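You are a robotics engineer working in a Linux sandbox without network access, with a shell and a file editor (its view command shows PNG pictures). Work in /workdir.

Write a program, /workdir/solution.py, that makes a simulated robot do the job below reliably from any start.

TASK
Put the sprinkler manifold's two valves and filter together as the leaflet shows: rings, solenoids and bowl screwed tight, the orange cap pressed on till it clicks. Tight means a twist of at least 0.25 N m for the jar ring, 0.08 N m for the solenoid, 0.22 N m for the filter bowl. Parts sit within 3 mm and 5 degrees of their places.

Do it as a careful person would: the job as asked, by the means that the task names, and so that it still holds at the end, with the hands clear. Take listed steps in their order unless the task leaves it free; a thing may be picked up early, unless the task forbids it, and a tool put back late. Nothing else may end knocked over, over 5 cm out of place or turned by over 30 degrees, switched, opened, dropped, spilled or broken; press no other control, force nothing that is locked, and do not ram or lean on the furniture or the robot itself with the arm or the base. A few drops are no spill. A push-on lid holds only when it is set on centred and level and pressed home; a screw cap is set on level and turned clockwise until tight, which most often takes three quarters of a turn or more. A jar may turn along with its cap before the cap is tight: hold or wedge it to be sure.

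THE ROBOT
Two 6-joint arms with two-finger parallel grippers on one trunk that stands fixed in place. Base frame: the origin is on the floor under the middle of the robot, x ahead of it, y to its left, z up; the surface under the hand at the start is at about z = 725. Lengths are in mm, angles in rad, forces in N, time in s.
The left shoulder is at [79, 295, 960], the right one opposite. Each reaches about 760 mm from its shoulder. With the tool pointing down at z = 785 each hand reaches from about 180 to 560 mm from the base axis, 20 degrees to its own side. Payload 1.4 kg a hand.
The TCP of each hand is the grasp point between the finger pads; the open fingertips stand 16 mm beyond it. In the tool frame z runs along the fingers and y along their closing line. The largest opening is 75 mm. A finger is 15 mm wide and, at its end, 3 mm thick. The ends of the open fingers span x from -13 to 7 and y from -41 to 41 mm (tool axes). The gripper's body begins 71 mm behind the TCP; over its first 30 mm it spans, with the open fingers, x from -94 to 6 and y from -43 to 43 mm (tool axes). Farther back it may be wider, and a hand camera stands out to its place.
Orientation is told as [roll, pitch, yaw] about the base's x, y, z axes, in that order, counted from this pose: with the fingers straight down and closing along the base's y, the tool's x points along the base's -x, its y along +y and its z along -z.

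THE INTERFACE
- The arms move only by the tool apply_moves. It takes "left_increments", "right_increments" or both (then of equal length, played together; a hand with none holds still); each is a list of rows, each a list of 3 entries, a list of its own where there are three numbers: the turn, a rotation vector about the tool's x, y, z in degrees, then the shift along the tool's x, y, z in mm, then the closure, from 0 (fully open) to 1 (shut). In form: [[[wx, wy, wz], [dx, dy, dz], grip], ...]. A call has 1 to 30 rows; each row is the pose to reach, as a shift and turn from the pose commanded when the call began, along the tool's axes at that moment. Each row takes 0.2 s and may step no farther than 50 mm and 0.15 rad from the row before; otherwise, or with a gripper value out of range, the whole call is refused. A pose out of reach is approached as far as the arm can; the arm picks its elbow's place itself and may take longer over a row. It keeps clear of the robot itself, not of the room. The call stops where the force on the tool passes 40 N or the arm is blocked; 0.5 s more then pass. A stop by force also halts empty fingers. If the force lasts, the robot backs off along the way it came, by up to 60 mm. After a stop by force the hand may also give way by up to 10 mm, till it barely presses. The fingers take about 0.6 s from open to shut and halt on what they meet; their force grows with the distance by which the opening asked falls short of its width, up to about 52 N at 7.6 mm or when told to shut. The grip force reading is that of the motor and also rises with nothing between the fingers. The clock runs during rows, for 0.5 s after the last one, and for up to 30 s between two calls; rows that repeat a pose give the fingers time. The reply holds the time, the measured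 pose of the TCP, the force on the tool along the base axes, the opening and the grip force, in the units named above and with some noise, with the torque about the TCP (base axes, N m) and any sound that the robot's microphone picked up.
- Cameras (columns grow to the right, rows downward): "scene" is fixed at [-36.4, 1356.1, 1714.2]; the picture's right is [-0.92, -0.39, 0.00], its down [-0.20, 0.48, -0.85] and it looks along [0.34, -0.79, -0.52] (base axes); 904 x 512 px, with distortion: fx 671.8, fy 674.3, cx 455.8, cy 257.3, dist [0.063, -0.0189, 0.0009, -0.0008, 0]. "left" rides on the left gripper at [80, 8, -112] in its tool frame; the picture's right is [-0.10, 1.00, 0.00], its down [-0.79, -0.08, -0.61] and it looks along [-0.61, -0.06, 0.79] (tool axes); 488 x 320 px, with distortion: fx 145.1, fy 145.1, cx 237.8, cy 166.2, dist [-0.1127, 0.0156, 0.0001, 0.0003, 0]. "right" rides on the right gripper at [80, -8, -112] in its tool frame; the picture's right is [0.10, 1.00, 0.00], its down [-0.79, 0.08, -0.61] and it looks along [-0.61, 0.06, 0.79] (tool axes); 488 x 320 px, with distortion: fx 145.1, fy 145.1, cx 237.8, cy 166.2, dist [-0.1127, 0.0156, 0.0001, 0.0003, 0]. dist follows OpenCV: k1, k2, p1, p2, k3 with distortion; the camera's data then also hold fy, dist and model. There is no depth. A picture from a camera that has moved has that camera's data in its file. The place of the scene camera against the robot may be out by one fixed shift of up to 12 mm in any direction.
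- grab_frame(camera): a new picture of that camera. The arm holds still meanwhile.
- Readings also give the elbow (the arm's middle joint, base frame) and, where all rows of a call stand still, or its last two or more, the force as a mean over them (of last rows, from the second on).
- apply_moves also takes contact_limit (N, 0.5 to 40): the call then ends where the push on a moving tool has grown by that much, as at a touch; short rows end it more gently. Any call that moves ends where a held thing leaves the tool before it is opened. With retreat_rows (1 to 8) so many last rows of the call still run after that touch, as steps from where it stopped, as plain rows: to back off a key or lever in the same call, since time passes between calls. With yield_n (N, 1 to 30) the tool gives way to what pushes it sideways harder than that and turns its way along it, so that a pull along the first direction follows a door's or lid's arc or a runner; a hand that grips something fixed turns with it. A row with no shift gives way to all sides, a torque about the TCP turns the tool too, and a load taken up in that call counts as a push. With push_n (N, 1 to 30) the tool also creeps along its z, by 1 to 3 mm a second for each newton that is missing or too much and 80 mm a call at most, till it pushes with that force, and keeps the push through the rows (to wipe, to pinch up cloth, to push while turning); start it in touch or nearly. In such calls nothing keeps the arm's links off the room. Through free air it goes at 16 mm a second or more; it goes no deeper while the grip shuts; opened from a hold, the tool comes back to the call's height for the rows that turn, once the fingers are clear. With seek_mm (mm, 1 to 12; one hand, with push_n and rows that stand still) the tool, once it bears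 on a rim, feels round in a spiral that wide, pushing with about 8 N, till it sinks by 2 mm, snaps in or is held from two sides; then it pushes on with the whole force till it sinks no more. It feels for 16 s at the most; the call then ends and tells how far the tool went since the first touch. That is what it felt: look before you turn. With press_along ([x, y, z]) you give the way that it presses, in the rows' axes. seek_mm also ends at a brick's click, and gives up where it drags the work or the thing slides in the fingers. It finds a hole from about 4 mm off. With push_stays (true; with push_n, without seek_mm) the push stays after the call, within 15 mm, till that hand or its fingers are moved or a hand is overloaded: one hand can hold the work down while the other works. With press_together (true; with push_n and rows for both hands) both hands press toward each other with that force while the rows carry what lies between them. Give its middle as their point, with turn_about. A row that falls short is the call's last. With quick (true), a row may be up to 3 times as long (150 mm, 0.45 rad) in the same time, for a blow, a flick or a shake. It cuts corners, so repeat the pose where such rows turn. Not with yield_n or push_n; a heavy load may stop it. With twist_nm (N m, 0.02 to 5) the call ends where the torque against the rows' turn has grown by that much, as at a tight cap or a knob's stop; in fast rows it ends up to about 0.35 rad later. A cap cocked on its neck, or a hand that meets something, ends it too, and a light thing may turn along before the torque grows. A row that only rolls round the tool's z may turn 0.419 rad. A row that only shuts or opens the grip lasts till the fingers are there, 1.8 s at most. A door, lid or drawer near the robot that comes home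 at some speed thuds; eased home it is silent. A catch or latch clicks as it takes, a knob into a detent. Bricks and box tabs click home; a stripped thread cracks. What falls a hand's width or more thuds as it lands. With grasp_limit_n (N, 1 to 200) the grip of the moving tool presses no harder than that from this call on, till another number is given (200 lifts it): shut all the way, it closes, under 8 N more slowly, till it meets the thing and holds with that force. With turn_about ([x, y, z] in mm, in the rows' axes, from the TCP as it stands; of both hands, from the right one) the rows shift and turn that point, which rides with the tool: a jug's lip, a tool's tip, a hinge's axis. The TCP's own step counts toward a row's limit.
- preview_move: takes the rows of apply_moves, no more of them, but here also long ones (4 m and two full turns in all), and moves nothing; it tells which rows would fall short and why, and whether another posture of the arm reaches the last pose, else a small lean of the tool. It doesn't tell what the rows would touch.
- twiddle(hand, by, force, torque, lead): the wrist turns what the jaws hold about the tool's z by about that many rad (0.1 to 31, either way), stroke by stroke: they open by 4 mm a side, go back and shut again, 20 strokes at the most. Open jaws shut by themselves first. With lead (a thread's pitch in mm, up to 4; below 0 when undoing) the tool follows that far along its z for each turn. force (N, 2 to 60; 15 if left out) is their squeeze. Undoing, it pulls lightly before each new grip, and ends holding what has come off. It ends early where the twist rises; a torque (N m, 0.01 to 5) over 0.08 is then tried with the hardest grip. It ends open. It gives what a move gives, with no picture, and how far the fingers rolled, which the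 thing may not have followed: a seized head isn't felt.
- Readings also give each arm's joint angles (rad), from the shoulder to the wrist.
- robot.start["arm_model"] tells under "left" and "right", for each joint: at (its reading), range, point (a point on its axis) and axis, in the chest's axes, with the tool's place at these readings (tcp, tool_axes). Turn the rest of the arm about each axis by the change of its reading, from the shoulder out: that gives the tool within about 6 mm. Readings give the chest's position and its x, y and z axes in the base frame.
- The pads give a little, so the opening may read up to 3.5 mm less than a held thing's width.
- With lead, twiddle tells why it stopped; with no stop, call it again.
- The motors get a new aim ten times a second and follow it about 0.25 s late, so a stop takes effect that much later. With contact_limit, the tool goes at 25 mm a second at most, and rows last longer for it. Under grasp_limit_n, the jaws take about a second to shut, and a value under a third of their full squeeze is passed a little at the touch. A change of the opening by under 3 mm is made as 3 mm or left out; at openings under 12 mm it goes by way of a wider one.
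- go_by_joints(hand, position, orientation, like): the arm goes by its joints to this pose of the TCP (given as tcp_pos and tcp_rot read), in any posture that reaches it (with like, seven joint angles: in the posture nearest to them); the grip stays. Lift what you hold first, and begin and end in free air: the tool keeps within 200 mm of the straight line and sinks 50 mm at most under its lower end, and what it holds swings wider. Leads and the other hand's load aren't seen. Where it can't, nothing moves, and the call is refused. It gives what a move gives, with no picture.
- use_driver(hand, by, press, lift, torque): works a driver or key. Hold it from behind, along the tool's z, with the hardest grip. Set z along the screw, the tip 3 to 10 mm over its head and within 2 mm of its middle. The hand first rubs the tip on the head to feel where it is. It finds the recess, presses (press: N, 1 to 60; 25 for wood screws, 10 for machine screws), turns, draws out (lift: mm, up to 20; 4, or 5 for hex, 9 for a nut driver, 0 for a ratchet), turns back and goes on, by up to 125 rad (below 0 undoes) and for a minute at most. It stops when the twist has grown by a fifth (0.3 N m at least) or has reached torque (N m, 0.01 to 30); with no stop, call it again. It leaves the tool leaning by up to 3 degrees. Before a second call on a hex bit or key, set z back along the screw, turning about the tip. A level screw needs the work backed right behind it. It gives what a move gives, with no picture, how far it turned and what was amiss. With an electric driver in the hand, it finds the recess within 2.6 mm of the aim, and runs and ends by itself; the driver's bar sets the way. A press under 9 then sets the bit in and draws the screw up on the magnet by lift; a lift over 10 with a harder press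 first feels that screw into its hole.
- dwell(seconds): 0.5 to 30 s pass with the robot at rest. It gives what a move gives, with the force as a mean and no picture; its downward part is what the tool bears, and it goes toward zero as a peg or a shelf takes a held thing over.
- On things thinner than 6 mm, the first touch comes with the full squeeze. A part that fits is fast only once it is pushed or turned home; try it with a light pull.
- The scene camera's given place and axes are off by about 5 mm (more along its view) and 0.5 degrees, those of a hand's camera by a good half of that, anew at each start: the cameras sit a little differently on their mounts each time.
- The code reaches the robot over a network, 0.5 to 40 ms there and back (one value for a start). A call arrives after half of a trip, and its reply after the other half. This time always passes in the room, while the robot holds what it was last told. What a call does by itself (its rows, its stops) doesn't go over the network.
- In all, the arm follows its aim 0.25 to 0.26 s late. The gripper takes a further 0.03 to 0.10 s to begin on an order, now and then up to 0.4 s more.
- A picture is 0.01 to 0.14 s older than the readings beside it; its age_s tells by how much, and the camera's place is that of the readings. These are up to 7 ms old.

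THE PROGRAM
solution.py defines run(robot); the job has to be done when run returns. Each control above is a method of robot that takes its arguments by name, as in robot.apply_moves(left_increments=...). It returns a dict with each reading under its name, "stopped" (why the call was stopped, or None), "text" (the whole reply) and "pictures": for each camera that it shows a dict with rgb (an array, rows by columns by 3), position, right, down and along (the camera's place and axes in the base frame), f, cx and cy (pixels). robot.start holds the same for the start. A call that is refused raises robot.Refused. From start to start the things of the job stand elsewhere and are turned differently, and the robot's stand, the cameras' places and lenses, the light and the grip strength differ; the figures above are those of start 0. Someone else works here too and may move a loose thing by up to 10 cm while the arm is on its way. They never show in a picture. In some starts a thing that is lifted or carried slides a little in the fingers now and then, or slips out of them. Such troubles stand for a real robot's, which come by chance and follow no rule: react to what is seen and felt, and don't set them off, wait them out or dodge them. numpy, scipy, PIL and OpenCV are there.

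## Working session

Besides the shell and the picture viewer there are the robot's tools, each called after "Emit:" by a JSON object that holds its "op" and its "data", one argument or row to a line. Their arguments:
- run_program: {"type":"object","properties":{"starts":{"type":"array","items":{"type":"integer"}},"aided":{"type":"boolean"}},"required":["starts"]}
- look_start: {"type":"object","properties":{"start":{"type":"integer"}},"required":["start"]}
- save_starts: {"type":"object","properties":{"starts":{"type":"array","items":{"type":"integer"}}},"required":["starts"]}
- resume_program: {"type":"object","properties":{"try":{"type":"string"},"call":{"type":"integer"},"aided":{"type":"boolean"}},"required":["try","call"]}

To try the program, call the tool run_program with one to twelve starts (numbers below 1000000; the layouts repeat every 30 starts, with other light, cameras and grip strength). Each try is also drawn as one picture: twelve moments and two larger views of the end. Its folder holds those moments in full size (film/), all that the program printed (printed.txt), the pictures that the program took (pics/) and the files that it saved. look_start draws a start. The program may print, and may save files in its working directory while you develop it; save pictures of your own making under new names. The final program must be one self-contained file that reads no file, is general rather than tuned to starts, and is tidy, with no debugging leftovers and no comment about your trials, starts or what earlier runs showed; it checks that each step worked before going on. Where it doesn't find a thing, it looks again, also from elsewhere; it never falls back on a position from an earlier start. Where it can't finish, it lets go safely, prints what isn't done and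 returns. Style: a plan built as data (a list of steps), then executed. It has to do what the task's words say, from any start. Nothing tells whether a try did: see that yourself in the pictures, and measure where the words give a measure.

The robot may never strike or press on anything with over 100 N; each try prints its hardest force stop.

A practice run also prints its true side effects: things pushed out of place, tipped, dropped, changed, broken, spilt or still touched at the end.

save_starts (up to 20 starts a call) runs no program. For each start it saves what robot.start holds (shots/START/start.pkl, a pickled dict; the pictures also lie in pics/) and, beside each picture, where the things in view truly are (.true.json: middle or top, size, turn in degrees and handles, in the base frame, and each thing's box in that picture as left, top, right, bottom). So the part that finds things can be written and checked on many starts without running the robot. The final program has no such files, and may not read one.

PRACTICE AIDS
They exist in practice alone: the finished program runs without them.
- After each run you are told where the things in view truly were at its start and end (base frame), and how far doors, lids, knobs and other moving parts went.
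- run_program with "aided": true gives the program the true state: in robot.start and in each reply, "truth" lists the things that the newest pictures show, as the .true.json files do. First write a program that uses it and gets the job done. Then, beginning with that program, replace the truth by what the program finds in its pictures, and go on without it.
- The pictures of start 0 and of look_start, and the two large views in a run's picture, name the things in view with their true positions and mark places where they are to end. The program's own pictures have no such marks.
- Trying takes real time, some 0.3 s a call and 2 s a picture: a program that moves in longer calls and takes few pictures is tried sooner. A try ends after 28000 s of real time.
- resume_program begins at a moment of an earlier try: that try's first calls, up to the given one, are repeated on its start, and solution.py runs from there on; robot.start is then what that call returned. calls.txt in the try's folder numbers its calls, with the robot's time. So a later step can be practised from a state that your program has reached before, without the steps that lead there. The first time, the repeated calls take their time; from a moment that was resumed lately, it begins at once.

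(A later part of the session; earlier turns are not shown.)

Emit:
{"op": "run_program", "data": {
  "starts": [120,121,122,124,125,126,128,131,134,136,140,143]
}}

```text
start 120: the program ran to its end; ended at 2781 s after 1649 calls; force stops 0; side effects: none; picture: runs/029_start120/film.png
truly, at the start (base frame, mm): diaphragm middle [408.0, 271.0, 738.0], turned -171.0 degrees; spring middle [407.0, 39.0, 734.0], turned 52.0 degrees; bonnet middle [580.0, 330.0, 760.0], turned -90.0 degrees; plunger middle [406.0, 100.0, 740.0], turned -96.0 degrees; diaphragm middle [473.0, 296.0, 750.0], turned -147.0 degrees; spring middle [432.0, 1.0, 734.0], turned 141.0 degrees; bonnet middle [580.0, 254.0, 760.0], turned -90.0 degrees; plunger middle [545.0, -107.0, 752.0], turned -152.0 degrees; gasket middle [582.0, -162.0, 747.0], turned -90.0 degrees; filter screen middle [552.0, -231.0, 772.0], turned 149.0 degrees; jar ring middle [701.0, 350.0, 746.0], turned 174.0 degrees; solenoid middle [413.0, 179.0, 738.0], turned -179.0 degrees; jar ring middle [678.0, 246.0, 746.0], turned -90.0 degrees; solenoid middle [390.0, -174.0, 738.0], turned -83.0 degrees; filter bowl middle [721.0, -233.0, 756.0], turned -18.0 degrees; flush cap middle [464.0, -208.0, 744.0], turned 41.0 degrees
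truly, at the end (base frame, mm): bonnet middle [623.0, -32.0, 808.0], turned -120.0 degrees; bonnet middle [620.0, 54.0, 810.0], turned -98.0 degrees; gasket middle [618.0, 141.0, 781.0], turned -145.0 degrees; filter screen middle [744.0, 78.0, 738.0], turned 4.0 degrees; jar ring middle [622.0, -32.0, 787.0], turned 172.0 degrees; solenoid middle [620.0, 53.0, 851.0], turned -171.0 degrees; jar ring middle [620.0, 54.0, 789.0], turned -115.0 degrees; solenoid middle [623.0, -33.0, 849.0], turned -125.0 degrees; filter bowl middle [714.0, -237.0, 756.0], turned -101.0 degrees; flush cap middle [457.0, -210.0, 744.0], turned 42.0 degrees; folded teal t-shirt middle [576.0, -427.0, 777.0], turned -90.0 degrees; folded teal t-shirt middle [580.0, -432.0, 756.0], turned -89.0 degrees; yellow towel middle [545.0, 542.0, 749.0], its own corners [[653.0, 532.0, 730.0], [606.0, 631.0, 730.0], [445.0, 590.0, 774.0], [503.0, 424.0, 747.0]], 23% lying open; folded teal t-shirt middle [583.0, -428.0, 735.0], turned -91.0 degrees; black tray middle [570.0, 550.0, 740.0], turned -90.0 degrees
filter screen, filter: the hand is held back
filter screen, filter: the filter screen does not go in
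filter screen, filter: no way to take the filter screen
filter screen, filter: no way to take the filter screen
filter screen, filter: no way to take the filter screen
filter screen, filter: the fingers missed the filter screen
filter screen, filter: the filter screen has moved
filter screen, filter: the filter screen has moved
filter screen, filter: no way to take the filter screen
filter screen, filter: the fingers missed the filter screen
filter screen, filter: the filter screen has moved
filter screen, filter: no way to take the filter screen
filter screen, filter: no way to take the filter screen
filter screen, filter: no way to take the filter screen
filter screen, filter: no way to take the filter screen
filter screen, filter: no way to take the filter screen
filter screen, filter: the filter screen has moved
filter screen, filter: the filter screen has moved
filter screen, filter: the filter screen has moved
filter screen, filter: the filter screen has moved
filter screen, filter: the filter screen has moved
filter screen, filter: the filter screen has moved
Given up: the filter screen has moved. Not done: filter screen (filter); filter bowl (filter); orange cap (filter)

start 121: the program ran to its end; ended at 2026 s after 1186 calls; force stops 0; side effects: none; picture: runs/029_start121/film.png
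truly, at the start (base frame, mm): diaphragm middle [510.0, 177.0, 750.0], turned -90.0 degrees; spring middle [518.0, -202.0, 746.0], turned -132.0 degrees; bonnet middle [398.0, 66.0, 748.0], turned -178.0 degrees; plunger middle [427.0, -62.0, 740.0], turned -23.0 degrees; diaphragm middle [425.0, 180.0, 738.0], turned 83.0 degrees; spring middle [470.0, 17.0, 746.0], turned -84.0 degrees; bonnet middle [603.0, 103.0, 760.0], turned -19.0 degrees; plunger middle [415.0, -101.0, 740.0], turned 35.0 degrees; gasket middle [582.0, -312.0, 747.0], turned -90.0 degrees; filter screen middle [563.0, -370.0, 772.0], turned 2.0 degrees; jar ring middle [711.0, 214.0, 744.0], turned 170.0 degrees; solenoid middle [419.0, -152.0, 738.0], turned 147.0 degrees; jar ring middle [678.0, 96.0, 746.0], turned -90.0 degrees; solenoid middle [406.0, -347.0, 738.0], turned -166.0 degrees; filter bowl middle [688.0, -369.0, 759.0], turned -79.0 degrees; flush cap middle [471.0, -349.0, 744.0], turned -135.0 degrees
truly, at the end (base frame, mm): bonnet middle [636.0, -187.0, 807.0], turned 130.0 degrees; bonnet middle [636.0, -101.0, 807.0], turned -28.0 degrees; gasket middle [635.0, -15.0, 775.0], turned -69.0 degrees; jar ring middle [636.0, -187.0, 786.0], turned 99.0 degrees; solenoid middle [636.0, -101.0, 848.0], turned 98.0 degrees; jar ring middle [635.0, -101.0, 786.0], turned -152.0 degrees; solenoid middle [636.0, -187.0, 848.0], turned -161.0 degrees; filter bowl middle [635.0, -15.0, 822.0], turned 130.0 degrees; flush cap middle [635.0, -15.0, 864.0], turned -99.0 degrees; yellow towel middle [545.0, 392.0, 749.0], its own corners [[653.0, 382.0, 730.0], [606.0, 481.0, 730.0], [445.0, 440.0, 774.0], [503.0, 274.0, 747.0]], 23% lying open; black tray middle [570.0,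 400.0, 740.0], turned -90.0 degrees; folded teal t-shirt middle [576.0, -577.0, 777.0], turned -90.0 degrees; folded teal t-shirt middle [580.0, -582.0, 756.0], turned -89.0 degrees; folded teal t-shirt middle [583.0, -578.0, 735.0], turned -91.0 degrees
The valves and the filter are put together.

start 122: the program ran to its end; ended at 1960 s after 1154 calls; force stops 0; side effects: none; picture: runs/029_start122/film.png
truly, at the start (base frame, mm): diaphragm middle [372.0, 44.0, 738.0], turned -166.0 degrees; spring middle [362.0, -118.0, 734.0], turned 92.0 degrees; bonnet middle [368.0, 177.0, 748.0], turned -8.0 degrees; plunger middle [421.0, -161.0, 752.0], turned -12.0 degrees; diaphragm middle [432.0, 121.0, 750.0], turned -100.0 degrees; spring middle [461.0, -180.0, 746.0], turned -103.0 degrees; bonnet middle [530.0, 104.0, 760.0], turned -90.0 degrees; plunger middle [385.0, -62.0, 740.0], turned -122.0 degrees; gasket middle [532.0, -312.0, 747.0], turned -90.0 degrees; filter screen middle [673.0, -405.0, 772.0], turned 24.0 degrees; jar ring middle [679.0, 179.0, 746.0], turned 146.0 degrees; solenoid middle [406.0, -118.0, 750.0], turned 59.0 degrees; jar ring middle [628.0, 96.0, 746.0], turned -90.0 degrees; solenoid middle [338.0, -292.0, 738.0], turned -154.0 degrees; filter bowl middle [628.0, -340.0, 782.0], turned -90.0 degrees; flush cap middle [387.0, -227.0, 732.0], turned -118.0 degrees
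truly, at the end (base frame, mm): bonnet middle [584.0, -186.0, 807.0], turned -61.0 degrees; bonnet middle [583.0, -101.0, 807.0], turned -107.0 degrees; gasket middle [583.0, -14.0, 775.0], turned -102.0 degrees; jar ring middle [583.0, -186.0, 786.0], turned 105.0 degrees; solenoid middle [583.0, -101.0, 848.0], turned -117.0 degrees; jar ring middle [583.0, -100.0, 786.0], turned -115.0 degrees; solenoid middle [584.0, -186.0, 848.0], turned -131.0 degrees; filter bowl middle [583.0, -14.0, 822.0], turned -57.0 degrees; flush cap middle [583.0, -14.0, 864.0], turned -87.0 degrees; folded teal t-shirt middle [526.0, -577.0, 777.0], turned -90.0 degrees; black tray middle [520.0, 400.0, 740.0], turned -90.0 degrees; folded teal t-shirt middle [530.0, -582.0, 756.0], turned -89.0 degrees; folded teal t-shirt middle [533.0, -578.0, 735.0], turned -91.0 degrees; manifold board middle [543.0, -100.0, 738.0], turned -90.0 degrees
The valves and the filter are put together.

start 124: the program ran to its end; ended at 1903 s after 1090 calls; force stops 0; side effects: none; picture: runs/029_start124/film.png
truly, at the start (base frame, mm): diaphragm middle [386.0, 131.0, 740.0], turned 83.0 degrees; spring middle [381.0, -140.0, 734.0], turned -122.0 degrees; bonnet middle [368.0, 200.0, 748.0], turned 1.0 degrees; plunger middle [492.0, -221.0, 752.0], turned 2.0 degrees; diaphragm middle [547.0, 199.0, 750.0], turned 124.0 degrees; spring middle [381.0, -16.0, 734.0], turned 101.0 degrees; bonnet middle [554.0, 123.0, 760.0], turned 125.0 degrees; plunger middle [367.0, -74.0, 740.0], turned -9.0 degrees; gasket middle [532.0, -312.0, 747.0], turned -90.0 degrees; filter screen middle [490.0, -381.0, 772.0], turned -171.0 degrees; jar ring middle [628.0, 182.0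, 746.0], turned -90.0 degrees; solenoid middle [379.0, -162.0, 741.0], turned 114.0 degrees; jar ring middle [628.0, 96.0, 746.0], turned -90.0 degrees; solenoid middle [379.0, -242.0, 738.0], turned 167.0 degrees; filter bowl middle [647.0, -400.0, 759.0], turned -107.0 degrees; flush cap middle [347.0, -312.0, 732.0], turned 110.0 degrees
truly, at the end (base frame, mm): bonnet middle [583.0, -186.0, 807.0], turned -55.0 degrees; bonnet middle [582.0, -100.0, 807.0], turned 116.0 degrees; gasket middle [581.0, -14.0, 775.0], turned -103.0 degrees; jar ring middle [582.0, -100.0, 786.0], turned -122.0 degrees; solenoid middle [582.0, -100.0, 848.0], turned -132.0 degrees; jar ring middle [583.0, -186.0, 786.0], turned -116.0 degrees; solenoid middle [583.0, -186.0, 848.0], turned -81.0 degrees; filter bowl middle [581.0, -14.0, 822.0], turned -178.0 degrees; flush cap middle [581.0, -14.0, 864.0], turned -167.0 degrees; yellow towel middle [495.0, 392.0, 749.0], its own corners [[603.0, 382.0, 730.0], [556.0, 481.0, 730.0], [395.0, 440.0, 774.0], [453.0, 274.0, 747.0]], 23% lying open; folded teal t-shirt middle [532.0, -578.0, 777.0], turned -92.0 degrees; black tray middle [520.0, 400.0, 740.0], turned -90.0 degrees; folded teal t-shirt middle [533.0, -585.0, 756.0], turned -91.0 degrees; folded teal t-shirt middle [538.0, -581.0, 735.0], turned -93.0 degrees; manifold board middle [542.0, -100.0, 738.0], turned -90.0 degrees
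The valves and the filter are put together.

start 125: the program ran to its end; ended at 2205 s after 1348 calls; force stops 0; side effects: none; picture: runs/029_start125/film.png
truly, at the start (base frame, mm): diaphragm middle [514.0, 292.0, 750.0], turned 52.0 degrees; spring middle [460.0, -25.0, 746.0], turned 39.0 degrees; bonnet middle [423.0, 336.0, 748.0], turned -38.0 degrees; plunger middle [417.0, 129.0, 740.0], turned 61.0 degrees; diaphragm middle [429.0, 240.0, 738.0], turned 123.0 degrees; spring middle [398.0, 61.0, 734.0], turned -60.0 degrees; bonnet middle [580.0, 254.0, 760.0], turned -90.0 degrees; plunger middle [440.0, 162.0, 740.0], turned -115.0 degrees; gasket middle [582.0, -162.0, 747.0], turned -90.0 degrees; filter screen middle [673.0, -259.0, 772.0], turned 170.0 degrees; jar ring middle [684.0, 369.0, 746.0], turned 83.0 degrees; solenoid middle [400.0, 12.0, 738.0], turned -104.0 degrees; jar ring middle [678.0, 246.0, 746.0], turned -90.0 degrees; solenoid middle [463.0, -97.0, 750.0], turned 10.0 degrees; filter bowl middle [701.0, -173.0, 759.0], turned 161.0 degrees; flush cap middle [472.0, -140.0, 744.0], turned 12.0 degrees
truly, at the end (base frame, mm): bonnet middle [632.0, -36.0, 807.0], turned -73.0 degrees; bonnet middle [630.0, 50.0, 807.0], turned -101.0 degrees; gasket middle [629.0, 136.0, 775.0], turned -5.0 degrees; jar ring middle [631.0, -36.0, 786.0], turned 16.0 degrees; solenoid middle [630.0, 50.0, 848.0], turned -115.0 degrees; jar ring middle [630.0, 50.0, 786.0], turned -116.0 degrees; solenoid middle [632.0, -36.0, 848.0], turned -122.0 degrees; filter bowl middle [629.0, 136.0, 822.0], turned 36.0 degrees; flush cap middle [629.0, 136.0, 864.0], turned 40.0 degrees; folded teal t-shirt middle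 [576.0, -427.0, 777.0], turned -90.0 degrees; folded teal t-shirt middle [581.0, -432.0, 756.0], turned -89.0 degrees; yellow towel middle [544.0, 542.0, 749.0], its own corners [[653.0, 533.0, 730.0], [606.0, 631.0, 730.0], [445.0, 590.0, 774.0], [502.0, 424.0, 747.0]], 23% lying open; folded teal t-shirt middle [583.0, -428.0, 735.0], turned -91.0 degrees; black tray middle [570.0, 550.0, 740.0], turned -90.0 degrees
gasket, filter: the gasket slipped out of the fingers
The valves and the filter are put together.

start 126: the program ran to its end; ended at 3192 s after 1709 calls; force stops 0; side effects: none; picture: runs/029_start126/film.png
truly, at the start (base frame, mm): diaphragm middle [458.0, 347.0, 750.0], turned -40.0 degrees; spring middle [353.0, 8.0, 734.0], turned 115.0 degrees; bonnet middle [548.0, 316.0, 760.0], turned 116.0 degrees; plunger middle [380.0, 189.0, 740.0], turned 84.0 degrees; diaphragm middle [377.0, 279.0, 738.0], turned -60.0 degrees; spring middle [391.0, 27.0, 734.0], turned 15.0 degrees; bonnet middle [530.0, 254.0, 760.0], turned -90.0 degrees; plunger middle [372.0, 111.0, 740.0], turned -156.0 degrees; gasket middle [532.0, -162.0, 747.0], turned -90.0 degrees; filter screen middle [544.0, -271.0, 772.0], turned -144.0 degrees; jar ring middle [652.0, 350.0, 746.0], turned -120.0 degrees; solenoid middle [411.0, -38.0, 750.0], turned -122.0 degrees; jar ring middle [628.0, 246.0, 746.0], turned -90.0 degrees; solenoid middle [432.0, -268.0, 750.0], turned 125.0 degrees; filter bowl middle [601.0, -180.0, 759.0], turned 151.0 degrees; flush cap middle [409.0, -188.0, 744.0], turned -168.0 degrees
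truly, at the end (base frame, mm): bonnet middle [618.0, 54.0, 814.0], turned -120.0 degrees; bonnet middle [666.0, 127.0, 814.0], turned 19.0 degrees; gasket middle [574.0, -19.0, 782.0], turned 58.0 degrees; jar ring middle [665.0, 127.0, 793.0], turned -29.0 degrees; solenoid middle [618.0, 54.0, 855.0], turned -54.0 degrees; jar ring middle [619.0, 54.0, 793.0], turned 32.0 degrees; solenoid middle [665.0, 127.0, 855.0], turned 25.0 degrees; filter bowl middle [573.0, -18.0, 837.0], turned 92.0 degrees; flush cap middle [407.0, -188.0, 744.0], turned -168.0 degrees; folded teal t-shirt middle [526.0, -427.0, 777.0], turned -90.0 degrees; folded teal t-shirt middle [530.0, -432.0, 756.0], turned -89.0 degrees; folded teal t-shirt middle [533.0, -428.0, 735.0], turned -91.0 degrees; yellow towel middle [495.0, 542.0, 749.0], its own corners [[603.0, 532.0, 730.0], [556.0, 631.0, 730.0], [395.0, 590.0, 774.0], [453.0, 424.0, 747.0]], 23% lying open; black tray middle [520.0, 550.0, 740.0], turned -90.0 degrees
diaphragm, right valve: the fingers missed the diaphragm
plunger, middle valve: the plunger does not go in
plunger, middle valve: the plunger does not go in
plunger, middle valve: the plunger has moved
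plunger, middle valve: the plunger has moved
filter screen, filter: the hand is held back
filter bowl, filter: the filter bowl does not go in
filter bowl, filter: the hand is held back
filter bowl, filter: a move is out of reach
filter bowl, filter: no clear way for the arm
filter bowl, filter: the filter bowl has moved
filter bowl, filter: the filter bowl has moved
filter bowl, filter: no way to take the filter bowl
filter bowl, filter: the filter bowl has moved
filter bowl, filter: the fingers missed the filter bowl
filter bowl, filter: the fingers missed the filter bowl
filter bowl, filter: the filter bowl has moved
filter bowl, filter: the filter bowl has moved
filter bowl, filter: the filter bowl has moved
filter bowl, filter: the filter bowl has moved
filter bowl, filter: the filter bowl has moved
filter bowl, filter: the filter bowl has moved
filter bowl, filter: the fingers missed the filter bowl
filter bowl, filter: the fingers missed the filter bowl
filter bowl, filter: the filter bowl has moved
filter bowl, filter: the filter bowl has moved
Given up: the filter bowl has moved. Not done: filter bowl (filter); orange cap (filter)

start 128: the program ran to its end; ended at 2026 s after 1193 calls; force stops 0; side effects: none; picture: runs/029_start128/film.png
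truly, at the start (base frame, mm): diaphragm middle [416.0, 299.0, 738.0], turned 155.0 degrees; spring middle [455.0, -43.0, 746.0], turned -108.0 degrees; bonnet middle [421.0, 194.0, 748.0], turned -147.0 degrees; plunger middle [423.0, 124.0, 729.0], turned 67.0 degrees; diaphragm middle [521.0, 291.0, 750.0], turned 167.0 degrees; spring middle [392.0, 93.0, 734.0], turned 77.0 degrees; bonnet middle [580.0, 254.0, 760.0], turned -90.0 degrees; plunger middle [467.0, 6.0, 752.0], turned -14.0 degrees; gasket middle [582.0, -162.0, 747.0], turned -90.0 degrees; filter screen middle [745.0, -228.0, 760.0], turned -129.0 degrees; jar ring middle [531.0, 366.0, 746.0], turned 7.0 degrees; solenoid middle [537.0, -83.0, 750.0], turned -14.0 degrees; jar ring middle [678.0, 246.0, 746.0], turned -90.0 degrees; solenoid middle [458.0, -232.0, 750.0], turned -90.0 degrees; filter bowl middle [618.0, -256.0, 756.0], turned -164.0 degrees; flush cap middle [507.0, -152.0, 744.0], turned 127.0 degrees
truly, at the end (base frame, mm): bonnet middle [632.0, -37.0, 807.0], turned 174.0 degrees; bonnet middle [631.0, 50.0, 807.0], turned -116.0 degrees; gasket middle [629.0, 135.0, 775.0], turned -61.0 degrees; jar ring middle [632.0, -37.0, 786.0], turned -56.0 degrees; solenoid middle [631.0, 50.0, 848.0], turned -120.0 degrees; jar ring middle [630.0, 49.0, 786.0], turned -150.0 degrees; solenoid middle [632.0, -37.0, 848.0], turned 131.0 degrees; filter bowl middle [629.0, 135.0, 822.0], turned 164.0 degrees; flush cap middle [629.0, 135.0, 864.0], turned 152.0 degrees; folded teal t-shirt middle [576.0, -427.0, 777.0], turned -90.0 degrees; folded teal t-shirt middle [581.0, -432.0, 756.0], turned -89.0 degrees; yellow towel middle [544.0, 542.0, 749.0], its own corners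 [[653.0, 533.0, 730.0], [606.0, 631.0, 730.0], [445.0, 590.0, 774.0], [502.0, 424.0, 747.0]], 23% lying open; folded teal t-shirt middle [583.0, -428.0, 735.0], turned -91.0 degrees; black tray middle [570.0, 550.0, 740.0], turned -90.0 degrees
spring, middle valve: the spring has moved
The valves and the filter are put together.

start 131: the program ran to its end; ended at 2012 s after 1132 calls; force stops 0; side effects: none; picture: runs/029_start131/film.png
truly, at the start (base frame, mm): diaphragm middle [389.0, 330.0, 745.0], turned -161.0 degrees; spring middle [413.0, 146.0, 746.0], turned -55.0 degrees; bonnet middle [511.0, 340.0, 760.0], turned -117.0 degrees; plunger middle [366.0, 49.0, 740.0], turned 93.0 degrees; diaphragm middle [369.0, 262.0, 738.0], turned -121.0 degrees; spring middle [382.0, 77.0, 734.0], turned 165.0 degrees; bonnet middle [548.0, 264.0, 760.0], turned -115.0 degrees; plunger middle [368.0, 1.0, 740.0], turned -60.0 degrees; gasket middle [532.0, -162.0, 747.0], turned -90.0 degrees; filter screen middle [484.0, -240.0, 772.0], turned 28.0 degrees; jar ring middle [641.0, 333.0, 746.0], turned -145.0 degrees; solenoid middle [480.0, -42.0, 750.0], turned -67.0 degrees; jar ring middle [628.0, 246.0, 746.0], turned -90.0 degrees; solenoid middle [362.0, -221.0, 738.0], turned -83.0 degrees; filter bowl middle [638.0, -268.0, 756.0], turned -23.0 degrees; flush cap middle [346.0, -111.0, 732.0], turned -155.0 degrees
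truly, at the end (base frame, mm): bonnet middle [581.0, 50.0, 807.0], turned 171.0 degrees; bonnet middle [581.0, -36.0, 807.0], turned -140.0 degrees; gasket middle [582.0, 136.0, 775.0], turned -44.0 degrees; jar ring middle [581.0, -36.0, 786.0], turned 159.0 degrees; solenoid middle [581.0, 50.0, 848.0], turned 144.0 degrees; jar ring middle [581.0, 50.0, 786.0], turned -82.0 degrees; solenoid middle [581.0, -36.0, 848.0], turned 150.0 degrees; filter bowl middle [581.0, 136.0, 822.0], turned -69.0 degrees; flush cap middle [581.0, 136.0, 864.0], turned -107.0 degrees; folded teal t-shirt middle [526.0, -427.0, 777.0], turned -90.0 degrees; folded teal t-shirt middle [530.0, -432.0, 756.0], turned -89.0 degrees; yellow towel middle [495.0, 542.0, 749.0], its own corners [[603.0, 532.0, 730.0], [556.0, 631.0, 730.0], [395.0, 590.0, 774.0], [453.0, 424.0, 747.0]], 23% lying open; folded teal t-shirt middle [533.0, -428.0, 735.0], turned -91.0 degrees; black tray middle [520.0, 550.0, 740.0], turned -90.0 degrees
solenoid, middle valve: the fingers missed the solenoid
solenoid, right valve: a move is out of reach
filter bowl, filter: the filter bowl slipped out of the fingers
filter bowl, filter: the filter bowl slipped out of the fingers
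The valves and the filter are put together.

start 134: the program ran to its end; ended at 3161 s after 1903 calls; force stops 0; side effects: none; picture: runs/029_start134/film.png
truly, at the start (base frame, mm): diaphragm middle [490.0, 230.0, 750.0], turned -90.0 degrees; spring middle [434.0, -100.0, 734.0], turned -24.0 degrees; bonnet middle [418.0, 249.0, 748.0], turned -8.0 degrees; plunger middle [400.0, -19.0, 740.0], turned -56.0 degrees; diaphragm middle [436.0, 124.0, 740.0], turned 76.0 degrees; spring middle [537.0, -137.0, 746.0], turned 100.0 degrees; bonnet middle [580.0, 154.0, 760.0], turned -90.0 degrees; plunger middle [481.0, -108.0, 752.0], turned 90.0 degrees; gasket middle [582.0, -262.0, 747.0], turned -90.0 degrees; filter screen middle [548.0, -322.0, 772.0], turned 141.0 degrees; jar ring middle [622.0, 240.0, 746.0], turned 62.0 degrees; solenoid middle [412.0, 31.0, 738.0], turned -123.0 degrees; jar ring middle [678.0, 146.0, 746.0], turned -90.0 degrees; solenoid middle [429.0, -339.0, 738.0], turned 173.0 degrees; filter bowl middle [672.0, -324.0, 759.0], turned 107.0 degrees; flush cap middle [414.0, -212.0, 732.0], turned -10.0 degrees
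truly, at the end (base frame, mm): bonnet middle [633.0, -134.0, 807.0], turned -45.0 degrees; bonnet middle [631.0, -48.0, 807.0], turned -112.0 degrees; gasket middle [629.0, 37.0, 775.0], turned -111.0 degrees; jar ring middle [631.0, -49.0, 786.0], turned 13.0 degrees; solenoid middle [631.0, -48.0, 848.0], turned -127.0 degrees; jar ring middle [632.0, -135.0, 786.0], turned -122.0 degrees; solenoid middle [633.0, -134.0, 848.0], turned -138.0 degrees; filter bowl middle [629.0, 37.0, 822.0], turned -124.0 degrees; flush cap middle [632.0, 40.0, 871.0], turned -49.0 degrees; yellow towel middle [545.0, 442.0, 749.0], its own corners [[653.0, 432.0, 730.0], [606.0, 531.0, 730.0], [445.0, 490.0, 774.0], [503.0, 324.0, 747.0]], 23% lying open; black tray middle [570.0, 450.0, 740.0], turned -90.0 degrees; folded teal t-shirt middle [576.0, -527.0, 777.0], turned -90.0 degrees; folded teal t-shirt middle [580.0, -532.0, 756.0], turned -89.0 degrees; folded teal t-shirt middle [583.0, -528.0, 735.0], turned -91.0 degrees
plunger, middle valve: the plunger does not go in
plunger, right valve: the plunger does not go in
plunger, right valve: the plunger does not go in
plunger, right valve: the plunger does not go in
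plunger, right valve: the fingers missed the plunger
filter screen, filter: the hand is held back
orange cap, filter: the orange cap has moved
orange cap, filter: the orange cap has moved
orange cap, filter: the orange cap has moved
orange cap, filter: the orange cap has moved
orange cap, filter: the orange cap has moved
orange cap, filter: no clear way for the arm
orange cap, filter: no way to take the orange cap
orange cap, filter: no way to take the orange cap
orange cap, filter: no way to take the orange cap
orange cap, filter: no way to take the orange cap
orange cap, filter: no way to take the orange cap
orange cap, filter: no way to take the orange cap
orange cap, filter: no way to take the orange cap
orange cap, filter: no way to take the orange cap
orange cap, filter: no way to take the orange cap
orange cap, filter: no way to take the orange cap
orange cap, filter: no way to take the orange cap
orange cap, filter: no way to take the orange cap
orange cap, filter: no way to take the orange cap
Given up: no way to take the orange cap. Not done: orange cap (filter)

start 136: the program ran to its end; ended at 1962 s after 1143 calls; force stops 0; side effects: none; picture: runs/029_start136/film.png
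truly, at the start (base frame, mm): diaphragm middle [350.0, 138.0, 738.0], turned 65.0 degrees; spring middle [351.0, -126.0, 734.0], turned -116.0 degrees; bonnet middle [530.0, 180.0, 760.0], turned -90.0 degrees; plunger middle [341.0, -189.0, 740.0], turned -160.0 degrees; diaphragm middle [453.0, 165.0, 750.0], turned 137.0 degrees; spring middle [411.0, -21.0, 746.0], turned -148.0 degrees; bonnet middle [530.0, 104.0, 760.0], turned -90.0 degrees; plunger middle [364.0, -162.0, 740.0], turned -17.0 degrees; gasket middle [532.0, -312.0, 747.0], turned -90.0 degrees; filter screen middle [729.0, -387.0, 738.0], turned 94.0 degrees; jar ring middle [628.0, 182.0, 746.0], turned -90.0 degrees; solenoid middle [378.0, -91.0, 738.0], turned -3.0 degrees; jar ring middle [628.0, 96.0, 746.0], turned -90.0 degrees; solenoid middle [357.0, -373.0, 738.0], turned -125.0 degrees; filter bowl middle [628.0, -340.0, 782.0], turned -90.0 degrees; flush cap middle [463.0, -274.0, 744.0], turned -111.0 degrees
truly, at the end (base frame, mm): bonnet middle [583.0, -187.0, 807.0], turned -127.0 degrees; bonnet middle [582.0, -101.0, 807.0], turned -114.0 degrees; gasket middle [581.0, -15.0, 775.0], turned -108.0 degrees; jar ring middle [583.0, -187.0, 786.0], turned -172.0 degrees; solenoid middle [582.0, -101.0, 848.0], turned -60.0 degrees; jar ring middle [582.0, -101.0, 786.0], turned -117.0 degrees; solenoid middle [583.0, -187.0, 848.0], turned 69.0 degrees; filter bowl middle [581.0, -15.0, 822.0], turned -53.0 degrees; flush cap middle [581.0, -15.0, 864.0], turned -47.0 degrees; yellow towel middle [495.0, 392.0, 749.0], its own corners [[603.0, 382.0, 730.0], [556.0, 481.0, 730.0], [395.0, 440.0, 774.0], [453.0, 274.0, 747.0]], 23% lying open; black tray middle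 [520.0, 400.0, 740.0], turned -90.0 degrees; folded teal t-shirt middle [526.0, -577.0, 777.0], turned -90.0 degrees; folded teal t-shirt middle [530.0, -582.0, 756.0], turned -89.0 degrees; folded teal t-shirt middle [533.0, -578.0, 735.0], turned -91.0 degrees
diaphragm, middle valve: no way to take the diaphragm
The valves and the filter are put together.

start 140: the program ran to its end; ended at 2117 s after 1210 calls; force stops 0; side effects: none; picture: runs/029_start140/film.png
truly, at the start (base frame, mm): diaphragm middle [461.0, 256.0, 750.0], turned -3.0 degrees; spring middle [375.0, 129.0, 732.0], turned 91.0 degrees; bonnet middle [436.0, 336.0, 760.0], turned 92.0 degrees; plunger middle [387.0, 148.0, 740.0], turned 8.0 degrees; diaphragm middle [373.0, 288.0, 738.0], turned -84.0 degrees; spring middle [344.0, 83.0, 734.0], turned 43.0 degrees; bonnet middle [530.0, 254.0, 760.0], turned -90.0 degrees; plunger middle [415.0, 174.0, 752.0], turned 166.0 degrees; gasket middle [532.0, -162.0, 747.0], turned -90.0 degrees; filter screen middle [477.0, -259.0, 772.0], turned 29.0 degrees; jar ring middle [645.0, 363.0, 746.0], turned -173.0 degrees; solenoid middle [346.0, 27.0, 738.0], turned 172.0 degrees; jar ring middle [628.0, 246.0, 746.0], turned -90.0 degrees; solenoid middle [335.0, -167.0, 738.0], turned -99.0 degrees; filter bowl middle [623.0, -217.0, 759.0], turned 9.0 degrees; flush cap middle [366.0, -239.0, 732.0], turned 127.0 degrees
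truly, at the end (base frame, mm): bonnet middle [581.0, -36.0, 807.0], turned 55.0 degrees; bonnet middle [580.0, 49.0, 807.0], turned -118.0 degrees; gasket middle [579.0, 136.0, 775.0], turned -105.0 degrees; jar ring middle [581.0, -36.0, 786.0], turned 126.0 degrees; solenoid middle [581.0, -36.0, 848.0], turned 38.0 degrees; jar ring middle [580.0, 50.0, 786.0], turned -112.0 degrees; solenoid middle [580.0, 49.0, 848.0], turned -116.0 degrees; filter bowl middle [579.0, 136.0, 822.0], turned 147.0 degrees; flush cap middle [579.0, 136.0, 864.0], turned 175.0 degrees; folded teal t-shirt middle [526.0, -427.0, 777.0], turned -90.0 degrees; folded teal t-shirt middle [530.0, -432.0, 756.0], turned -89.0 degrees; black tray middle [520.0, 550.0, 740.0], turned -90.0 degrees; folded teal t-shirt middle [533.0, -428.0, 735.0], turned -91.0 degrees
filter screen, filter: the filter screen does not go in
The valves and the filter are put together.

start 143: the program ran to its end; ended at 2008 s after 1177 calls; force stops 0; side effects: none; picture: runs/029_start143/film.png
truly, at the start (base frame, mm): diaphragm middle [377.0, 197.0, 738.0], turned -35.0 degrees; spring middle [412.0, -58.0, 746.0], turned -140.0 degrees; bonnet middle [461.0, 188.0, 760.0], turned 90.0 degrees; plunger middle [482.0, -192.0, 752.0], turned -143.0 degrees; diaphragm middle [361.0, 115.0, 738.0], turned -100.0 degrees; spring middle [370.0, -60.0, 734.0], turned -122.0 degrees; bonnet middle [530.0, 104.0, 760.0], turned -90.0 degrees; plunger middle [372.0, 14.0, 740.0], turned 115.0 degrees; gasket middle [532.0, -312.0, 747.0], turned -90.0 degrees; filter screen middle [560.0, -401.0, 772.0], turned -89.0 degrees; jar ring middle [615.0, 187.0, 746.0], turned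 38.0 degrees; solenoid middle [414.0, -115.0, 750.0], turned 42.0 degrees; jar ring middle [628.0, 96.0, 746.0], turned -90.0 degrees; solenoid middle [371.0, -367.0, 738.0], turned 89.0 degrees; filter bowl middle [623.0, -378.0, 759.0], turned 49.0 degrees; flush cap middle [386.0, -309.0, 737.0], turned -88.0 degrees
truly, at the end (base frame, mm): bonnet middle [582.0, -185.0, 807.0], turned 49.0 degrees; bonnet middle [581.0, -100.0, 807.0], turned -107.0 degrees; gasket middle [580.0, -14.0, 775.0], turned -100.0 degrees; jar ring middle [580.0, -100.0, 786.0], turned 4.0 degrees; solenoid middle [581.0, -100.0, 848.0], turned -155.0 degrees; jar ring middle [581.0, -186.0, 786.0], turned -130.0 degrees; solenoid middle [582.0, -185.0, 848.0], turned 134.0 degrees; filter bowl middle [580.0, -14.0, 822.0], turned 125.0 degrees; flush cap middle [580.0, -14.0, 864.0], turned 9.0 degrees; yellow towel middle [495.0, 392.0, 749.0], its own corners [[603.0, 382.0, 730.0], [556.0, 481.0, 730.0], [395.0, 440.0, 774.0], [453.0, 274.0, 747.0]], 23% lying open; black tray middle [520.0, 400.0, 740.0], turned -90.0 degrees; folded teal t-shirt middle [526.0, -577.0, 777.0], turned -90.0 degrees; folded teal t-shirt middle [530.0, -582.0, 756.0], turned -89.0 degrees; folded teal t-shirt middle [533.0, -578.0, 735.0], turned -91.0 degrees; manifold board middle [540.0, -100.0, 738.0], turned -90.0 degrees; sprinkler manifold middle [585.0, -100.0, 762.0], turned -89.0 degrees
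The valves and the filter are put together.
```

```bash
cd /workdir; ls runs/029_start120 | head; ls runs/029_start120/pics | wc -l; ls runs/029_start120/film; head -c 1500 runs/029_start120/calls.txt; echo; cmp solution.py tmp/clean_v9.py && echo same
```

```text
calls.txt
film
film.png
pics
printed.txt
solution.py
960
00_0s.png
01_74s.png
02_159s.png
03_258s.png
04_404s.png
05_618s.png
06_945s.png
07_1174s.png
08_1447s.png
09_1780s.png
10_2433s.png
11_2781s.png
1 0.9 s go_by_joints
2 2.4 s apply_moves
3 3.1 s go_by_joints
4 6.4 s apply_moves
5 6.4 s grab_frame
6 8.7 s apply_moves
7 8.7 s grab_frame
8 12.1 s apply_moves
9 12.1 s grab_frame
10 13.9 s apply_moves
11 13.9 s grab_frame
12 15.8 s apply_moves
13 15.8 s grab_frame
14 17.6 s apply_moves
15 17.6 s grab_frame
16 20.4 s apply_moves
17 20.4 s grab_frame
18 23.0 s apply_moves
19 26.3 s apply_moves
20 26.4 s grab_frame
21 28.6 s apply_moves
22 28.6 s grab_frame
23 31.6 s apply_moves
24 31.6 s grab_frame
25 33.5 s apply_moves
26 33.5 s grab_frame
27 35.3 s apply_moves
28 35.3 s grab_frame
29 37.1 s apply_moves
30 37.1 s grab_frame
31 39.9 s apply_moves
32 39.9 s grab_frame
33 68.9 s apply_moves
34 71.6 s apply_moves
35 71.6 s grab_frame
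36 74.5 s apply_moves
37 74.5 s grab_frame
38 77.5 s apply_moves
39 80.1 s apply_moves
40 80.1 s grab_frame
41 82.0 s apply_moves
42 84.0 s apply_moves
43 85.8 s apply_moves
44 85.8 s grab_frame
45 87.5 s apply_moves
46 91.2 s apply_moves
47 95.2 s apply_moves
48 95.2 s grab_frame
49 95.3 s grab_frame
50 96.6 s apply_moves
51 97.7 s apply_moves
52 97.8 s grab_frame
53 97.8 s grab_frame
54 99.2 s apply_moves
55 101.1 s apply_moves
56 103.0 s apply_moves
57 104.9 s apply_moves
58 107.4 s apply_moves
59 108.3 s apply_moves
60 109.0 s apply_moves
61 109.9 s apply_moves
62 111.4 s apply_moves
63 111.4 s grab_frame
64 111.5 s grab_frame
65 116.2 s apply_moves
66 119.4 s apply_moves
67 119.4 s grab_frame
68 122.2 s apply_moves
69 122.2 s grab_frame
70 126.
same
```

View /workdir/runs/029_start120/film.png

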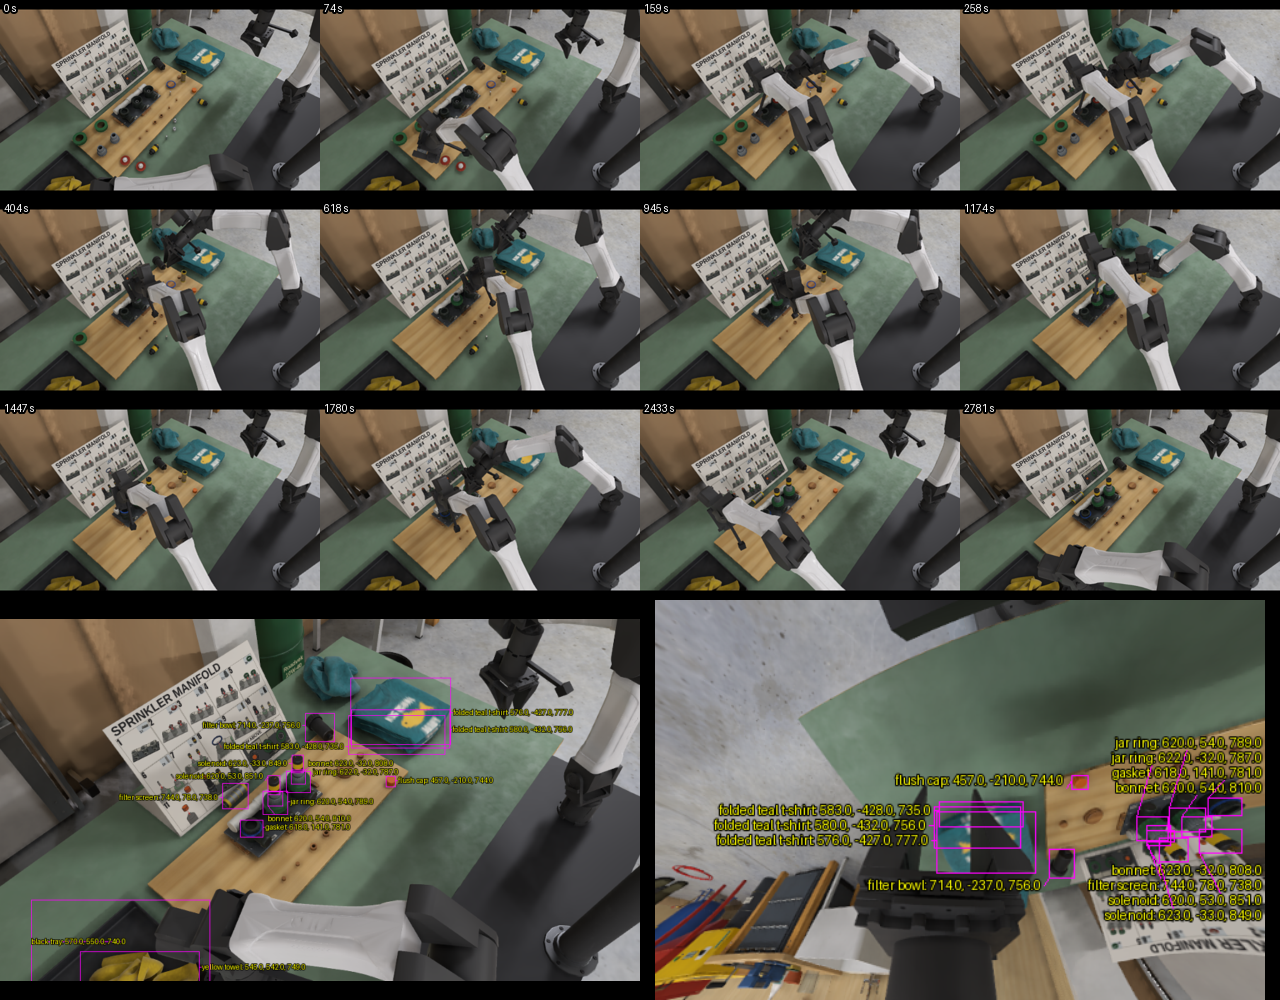

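```bash
cd /workdir
ls runs/029_start120/pics | sed -n '1,6p;640,650p'; cat runs/029_start120/pics/$(ls runs/029_start120/pics | grep json | sed -n 300p); echo; cat runs/029_start120/printed.txt | head -5; cat dev/harness.py; sed -n '/^class Insertion/,/def home_in/p' src/j_fitting.py
```

```text
000_left.json
000_left.png
000_right.json
000_right.png
000_scene.json
000_scene.png
251_right.png
262_left.json
262_left.png
263_right.json
263_right.png
266_left.json
266_left.png
268_left.json
268_left.png
271_left.json
271_left.png
{"position": [560.2, 202.4, 929.5], "right": [0.9744, 0.225, 0.0035], "down": [0.0041, -0.0328, 0.9994], "along": [0.225, -0.9738, -0.0328], "f": 145.1, "cx": 237.8, "cy": 166.2, "fy": 145.1, "dist": [-0.1127, 0.0156, 0.0001, 0.0003, 0], "model": "radial", "age_s": 0.089}
filter screen, filter: the hand is held back
filter screen, filter: the filter screen does not go in
filter screen, filter: no way to take the filter screen
filter screen, filter: no way to take the filter screen
filter screen, filter: no way to take the filter screen
import sys,os,time,pickle,traceback,io,json
os.environ.setdefault('OMP_NUM_THREADS','1')
import numpy as np,cv2
import build
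np.set_printoptions(precision=2,suppress=True,linewidth=220)
S=build.load()
class Logged:
    """wraps the robot: counts calls, keeps readings and truth"""
    def __init__(s,robot,n=0):
        s.r=robot;s.start=robot.start;s.Refused=robot.Refused;s.n=n;s.log=[];s.truth=robot.start.get('truth');s.wall=0
    def __getattr__(s,name):
        if name.startswith('__'): raise AttributeError(name)
        f=getattr(s.r,name)
        def call(**k):
            s.n+=1;t=time.time();r=f(**k);s.wall+=time.time()-t
            if r.get('truth'): s.truth=r['truth']
            s.log.append(dict({a:b for a,b in r.items() if a!='pictures'},n=s.n,call=name,args=k));s.lastpic=r.get('pictures') or getattr(s,'lastpic',None)
            return r
        return call
class P(pickle.Pickler):
    def persistent_id(s,o):
        if isinstance(o,Logged): return 'robot'
        if isinstance(o,S.Kind): return 'k:'+o.name
        if isinstance(o,(S.Lathe,S.Box)) and id(o) in SHAPES: return 's:'+SHAPES[id(o)]
    def reducer_override(s,o):
        if isinstance(o,S.View):
            d=dict(o.__dict__,colours=None);d['image']=cv2.imencode('.png',np.clip(o.image*.8+.5,0,255).astype(np.uint8))[1]
            return mkview,(d,)
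        return NotImplemented
def mkview(d):
    v=S.View.__new__(S.View);v.__dict__.update(d);v.image=cv2.imdecode(d['image'],-1).astype(np.float32)/.8;return v
def named():
    d={'k'+k.name:k.shape for k in S.KINDS};d['link']=S.LINK
    d.update({f'f{i}':x for i,x in enumerate(S.FINGER_SHAPES)});d.update({f'p{i}':x[0] for i,x in enumerate(S.PALM)});return d
NAMED=named();SHAPES={id(v):k for k,v in NAMED.items()}
def dump(o,f): P(open(f,'wb')).dump(o)
def undump(f,robot=None):
    class U(pickle.Unpickler):
        def persistent_load(s,i): return robot if i=='robot' else NAMED[i[2:]] if i[0]=='s' else [k for k in S.KINDS if k.name==i[2:]][0]
    return U(open(f,'rb')).load()
def gam(im,g=.7): return (255*(np.clip(im,0,255)/255.)**g).astype(np.uint8)
def closeup(v,c,half,px=300,bodies=(),others=None):
    o=v.eye;z=S.unit(np.array(c)-o);x=S.unit(np.cross(z,S.Z+1e-3));y=np.cross(z,x);d=S.norm(c-o)
    g=(np.arange(px)-px/2+.5)*half*2/px;Xs=c+g[None,:,None]*x+g[:,None,None]*y
    im=gam(cv2.remap(v.image,v.project(Xs).astype(np.float32),None,cv2.INTER_CUBIC))
    for k,(sh,M) in enumerate(bodies):
        Pn=S.carry(M,sh.outline(S.carry(S.inverse(M),o))[0]);vis=S.cast(list(bodies),o,S.unit(Pn-o))[0]>S.norm(Pn-o)-1
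        q=Pn[vis]-o;u=np.c_[q@x,q@y]/(q@z)[:,None]*d*px/2/half+px/2-.5
        for a in u[(abs(u)<2000).all(1)]: cv2.circle(im,tuple(np.round(a*16).astype(int)),10,[(0,255,0),(255,0,255),(0,255,255)][min(k,2)],-1,cv2.LINE_AA,4)
    return im
def overlay(v,bodies,s=2):
    im=cv2.resize(gam(v.image),None,fx=s,fy=s,interpolation=cv2.INTER_CUBIC)
    for sh,M in bodies:
        Pn=S.carry(M,sh.outline(S.carry(S.inverse(M),v.eye))[0]);vis=S.cast(list(bodies),v.eye,S.unit(Pn-v.eye))[0]>S.norm(Pn-v.eye)-1
        u=v.project(Pn[vis])
        for a in u[v.shows(u)]: cv2.circle(im,tuple(np.round(((a+.5)*s-.5)*16).astype(int)),9,(0,255,0),-1,cv2.LINE_AA,4)
    return np.ascontiguousarray(im[::-1,::-1])
def sheet(ims,cols,name,labels=None):
    ims=[np.ascontiguousarray(i).copy() for i in ims]
    if labels is not None:
        for i,l in zip(ims,labels): cv2.putText(i,str(l),(3,14),0,.45,(255,255,255),3);cv2.putText(i,str(l),(3,14),0,.45,(200,0,0),1)
    while len(ims)%cols: ims.append(ims[0]*0)
    cv2.imwrite(name if '/' in name or name.endswith('g') else f'/workdir/tmp/{name}.png',np.vstack([np.hstack(ims[k:k+cols]) for k in range(0,len(ims),cols)])[...,::-1])
TW=np.array([57.3]*3+[1]*3)
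def begin(robot,n=0):
    R=Logged(robot,n);out=open('trace.txt','w');t0=time.time();R.views=[]
    def note(*a): print(R.n,*[np.round(x,2) if isinstance(x,(float,np.ndarray,np.floating)) else x for x in a],file=out,flush=True)
    def seen_by(b,arm,v,L):
        v.n=R.n;v.hand=arm.hand;R.views.append(dict(n=R.n,hand=arm.hand,angles=arm.readings,pose=v.pose,hands=list(v.hands),gain=v.image[::40,::40].mean((0,1)),trusted=v.trusted,manifold=b.manifold))
        note('look',arm.hand,'share',L['share'],'fits',len(L['fits']),'step',S.untwist(v.pose@S.inverse(L['expected']),L['arm'].pose[:3,3])*TW,'man',S.untwist(b.manifold@S.inverse(b.board),b.board[:3,3])[2:5]*TW[2:5])
    S.note=note;S.seen_by=seen_by;R.note=note;R.t0=t0
    return R
def end(R,b=None):
    R.note('wall',round(time.time()-R.t0),'robot',round(R.wall),'cpu',round(time.process_time()))
    dump(dict(bench=b,views=R.views,log=R.log),'end.pkl')
def truth_of(i):
    T={}
    for c in ['scene','left','right']:
        for t in json.load(open(f'/workdir/shots/{i%30}/pics/000_{c}.true.json'))['things']:
            if 'size' in t: T[(t['name'],tuple(t['centre']))]=t
    return list(T.values())
KIND={k.name:k for k in S.KINDS};KIND['flush cap']=S.CAP
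def true_pose(t):
    """truth gives no heading for the axis of a lying part: yaw is that of its x or y axis"""
    k=KIND[t['name']];c=np.array(t['centre'],float);h=np.radians(t['yaw']);tl=np.radians(t['tilt'])
    L=54 if k is S.SOLENOID else k.length
    return [S.frame(S.turn(S.Z,h+d)@S.turn(S.Y,tl),c)@S.shift(z=-L/2) for d in (np.arange(24)*np.pi/12 if 3<t['tilt']<177 else [0])]
def seed_parts(b,views,truth):
    T={(t['name'],tuple(t['centre'])):t for t in truth if 'size' in t and t['name'] in KIND}
    g=[t for t in T.values() if t['name']=='gasket'][0]['centre'];b.W=b.board@S.inverse(S.shift(g[0]+8,g[1]+212,737))
    for t in T.values():
        k=KIND[t['name']];c=S.carry(b.W,t['centre']);V=sorted([v for v in views if v.shows(v.project(c),8)],key=lambda v:S.norm(v.eye-c))[:5];best=[]
        for M in true_pose(t):
            M=b.W@M
            if views:
                m,_,sh=S.fit_bodies(V,[(k.shape,M)],b.all_but(),c,S.spread(.03 if t['tilt']%180 else 1e-4,(.7,.7,.3)),(3,));best.append((sh,m@M))
            else: best.append((np.random.rand(),M))
        b.parts.append(S.Part(k,max(best,key=lambda a:a[0])[1],views=V))
    b.surveyed=True
class Insertion:
    """Sets a held part in its place as one does by hand: it comes down slanting and a little
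    short, slides on till its low edge meets the wall, and straightens as it sinks."""

    def __init__(self, bench, step, arm, near):
        self.bench, self.step, self.arm, self.arms, self.near = bench, step, arm, [arm], near
        self.narrow, self.bias, self.station = step.narrow, np.zeros(6), None
        if step.kind.soft:
            self.forward = unit(near[:3, 1] * [1, 1, 0]) * -np.sign(arm.hold[1, 3])
        else:
            self.forward = unit(np.cross(near[:3, 1], Z))
            self.forward *= np.sign(self.forward @ (near[:3, 3] - self.arm.shoulder[:3, 3]))
        self.across = np.cross(Z, self.forward)
        self.seat = step.rest + self.narrow.lip - self.narrow.rim
        self.above = step.top(bench) + 11 + self.narrow.lip - self.narrow.rim

    @property
    def point(self):
        return self.step.pose(self.bench, self.narrow.rim)[:3, 3]

    def tool(self, up, ahead=0., aside=0., slant=0., roll=0.):
        """The tool's pose with the lip's middle so far from the rim's."""
        level = self.step.pose(self.bench, self.narrow.rim - self.narrow.lip)
        lean = twist(np.r_[roll * self.forward - slant * self.across, np.zeros(3)], self.point + up * Z)
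        tool = lean @ moved(tool_for(level, self.arm.hold, self.near), up * Z)
        return moved(tool, ahead * self.forward + aside * self.across)

    def play(self, *stations):
        """Run on through stations (the arguments of tool), in small steps from each to the next."""
        stations = np.array([np.r_[station, np.zeros(5)][:5] for station in (self.station, *stations)])
        rows = [row for a, b in zip(stations, stations[1:])
                for row in np.linspace(a, b, int(norm((a - b) * [1, 1, 1, 50, 50]) / 2) + 2)[1:]]
        self.station = stations[-1]
        if not self.arm.through([twist(self.bias, self.point) @ self.tool(*row) for row in rows]):
            raise Trouble("the hand was stopped")

    def steer(self):
        """Make up for what the part has lagged sideways."""
        miss = carry((self.tool(*self.station) - self.arm.pose) @ self.arm.hold, self.narrow.lip * Z)[:2]
        if norm(miss) > 1:
            self.bias = self.bias + np.r_[0, 0, 0, np.clip(.6 * miss, -1.5, 1.5), 0]

    def home_in(self, station, across, height, tries=4):
```

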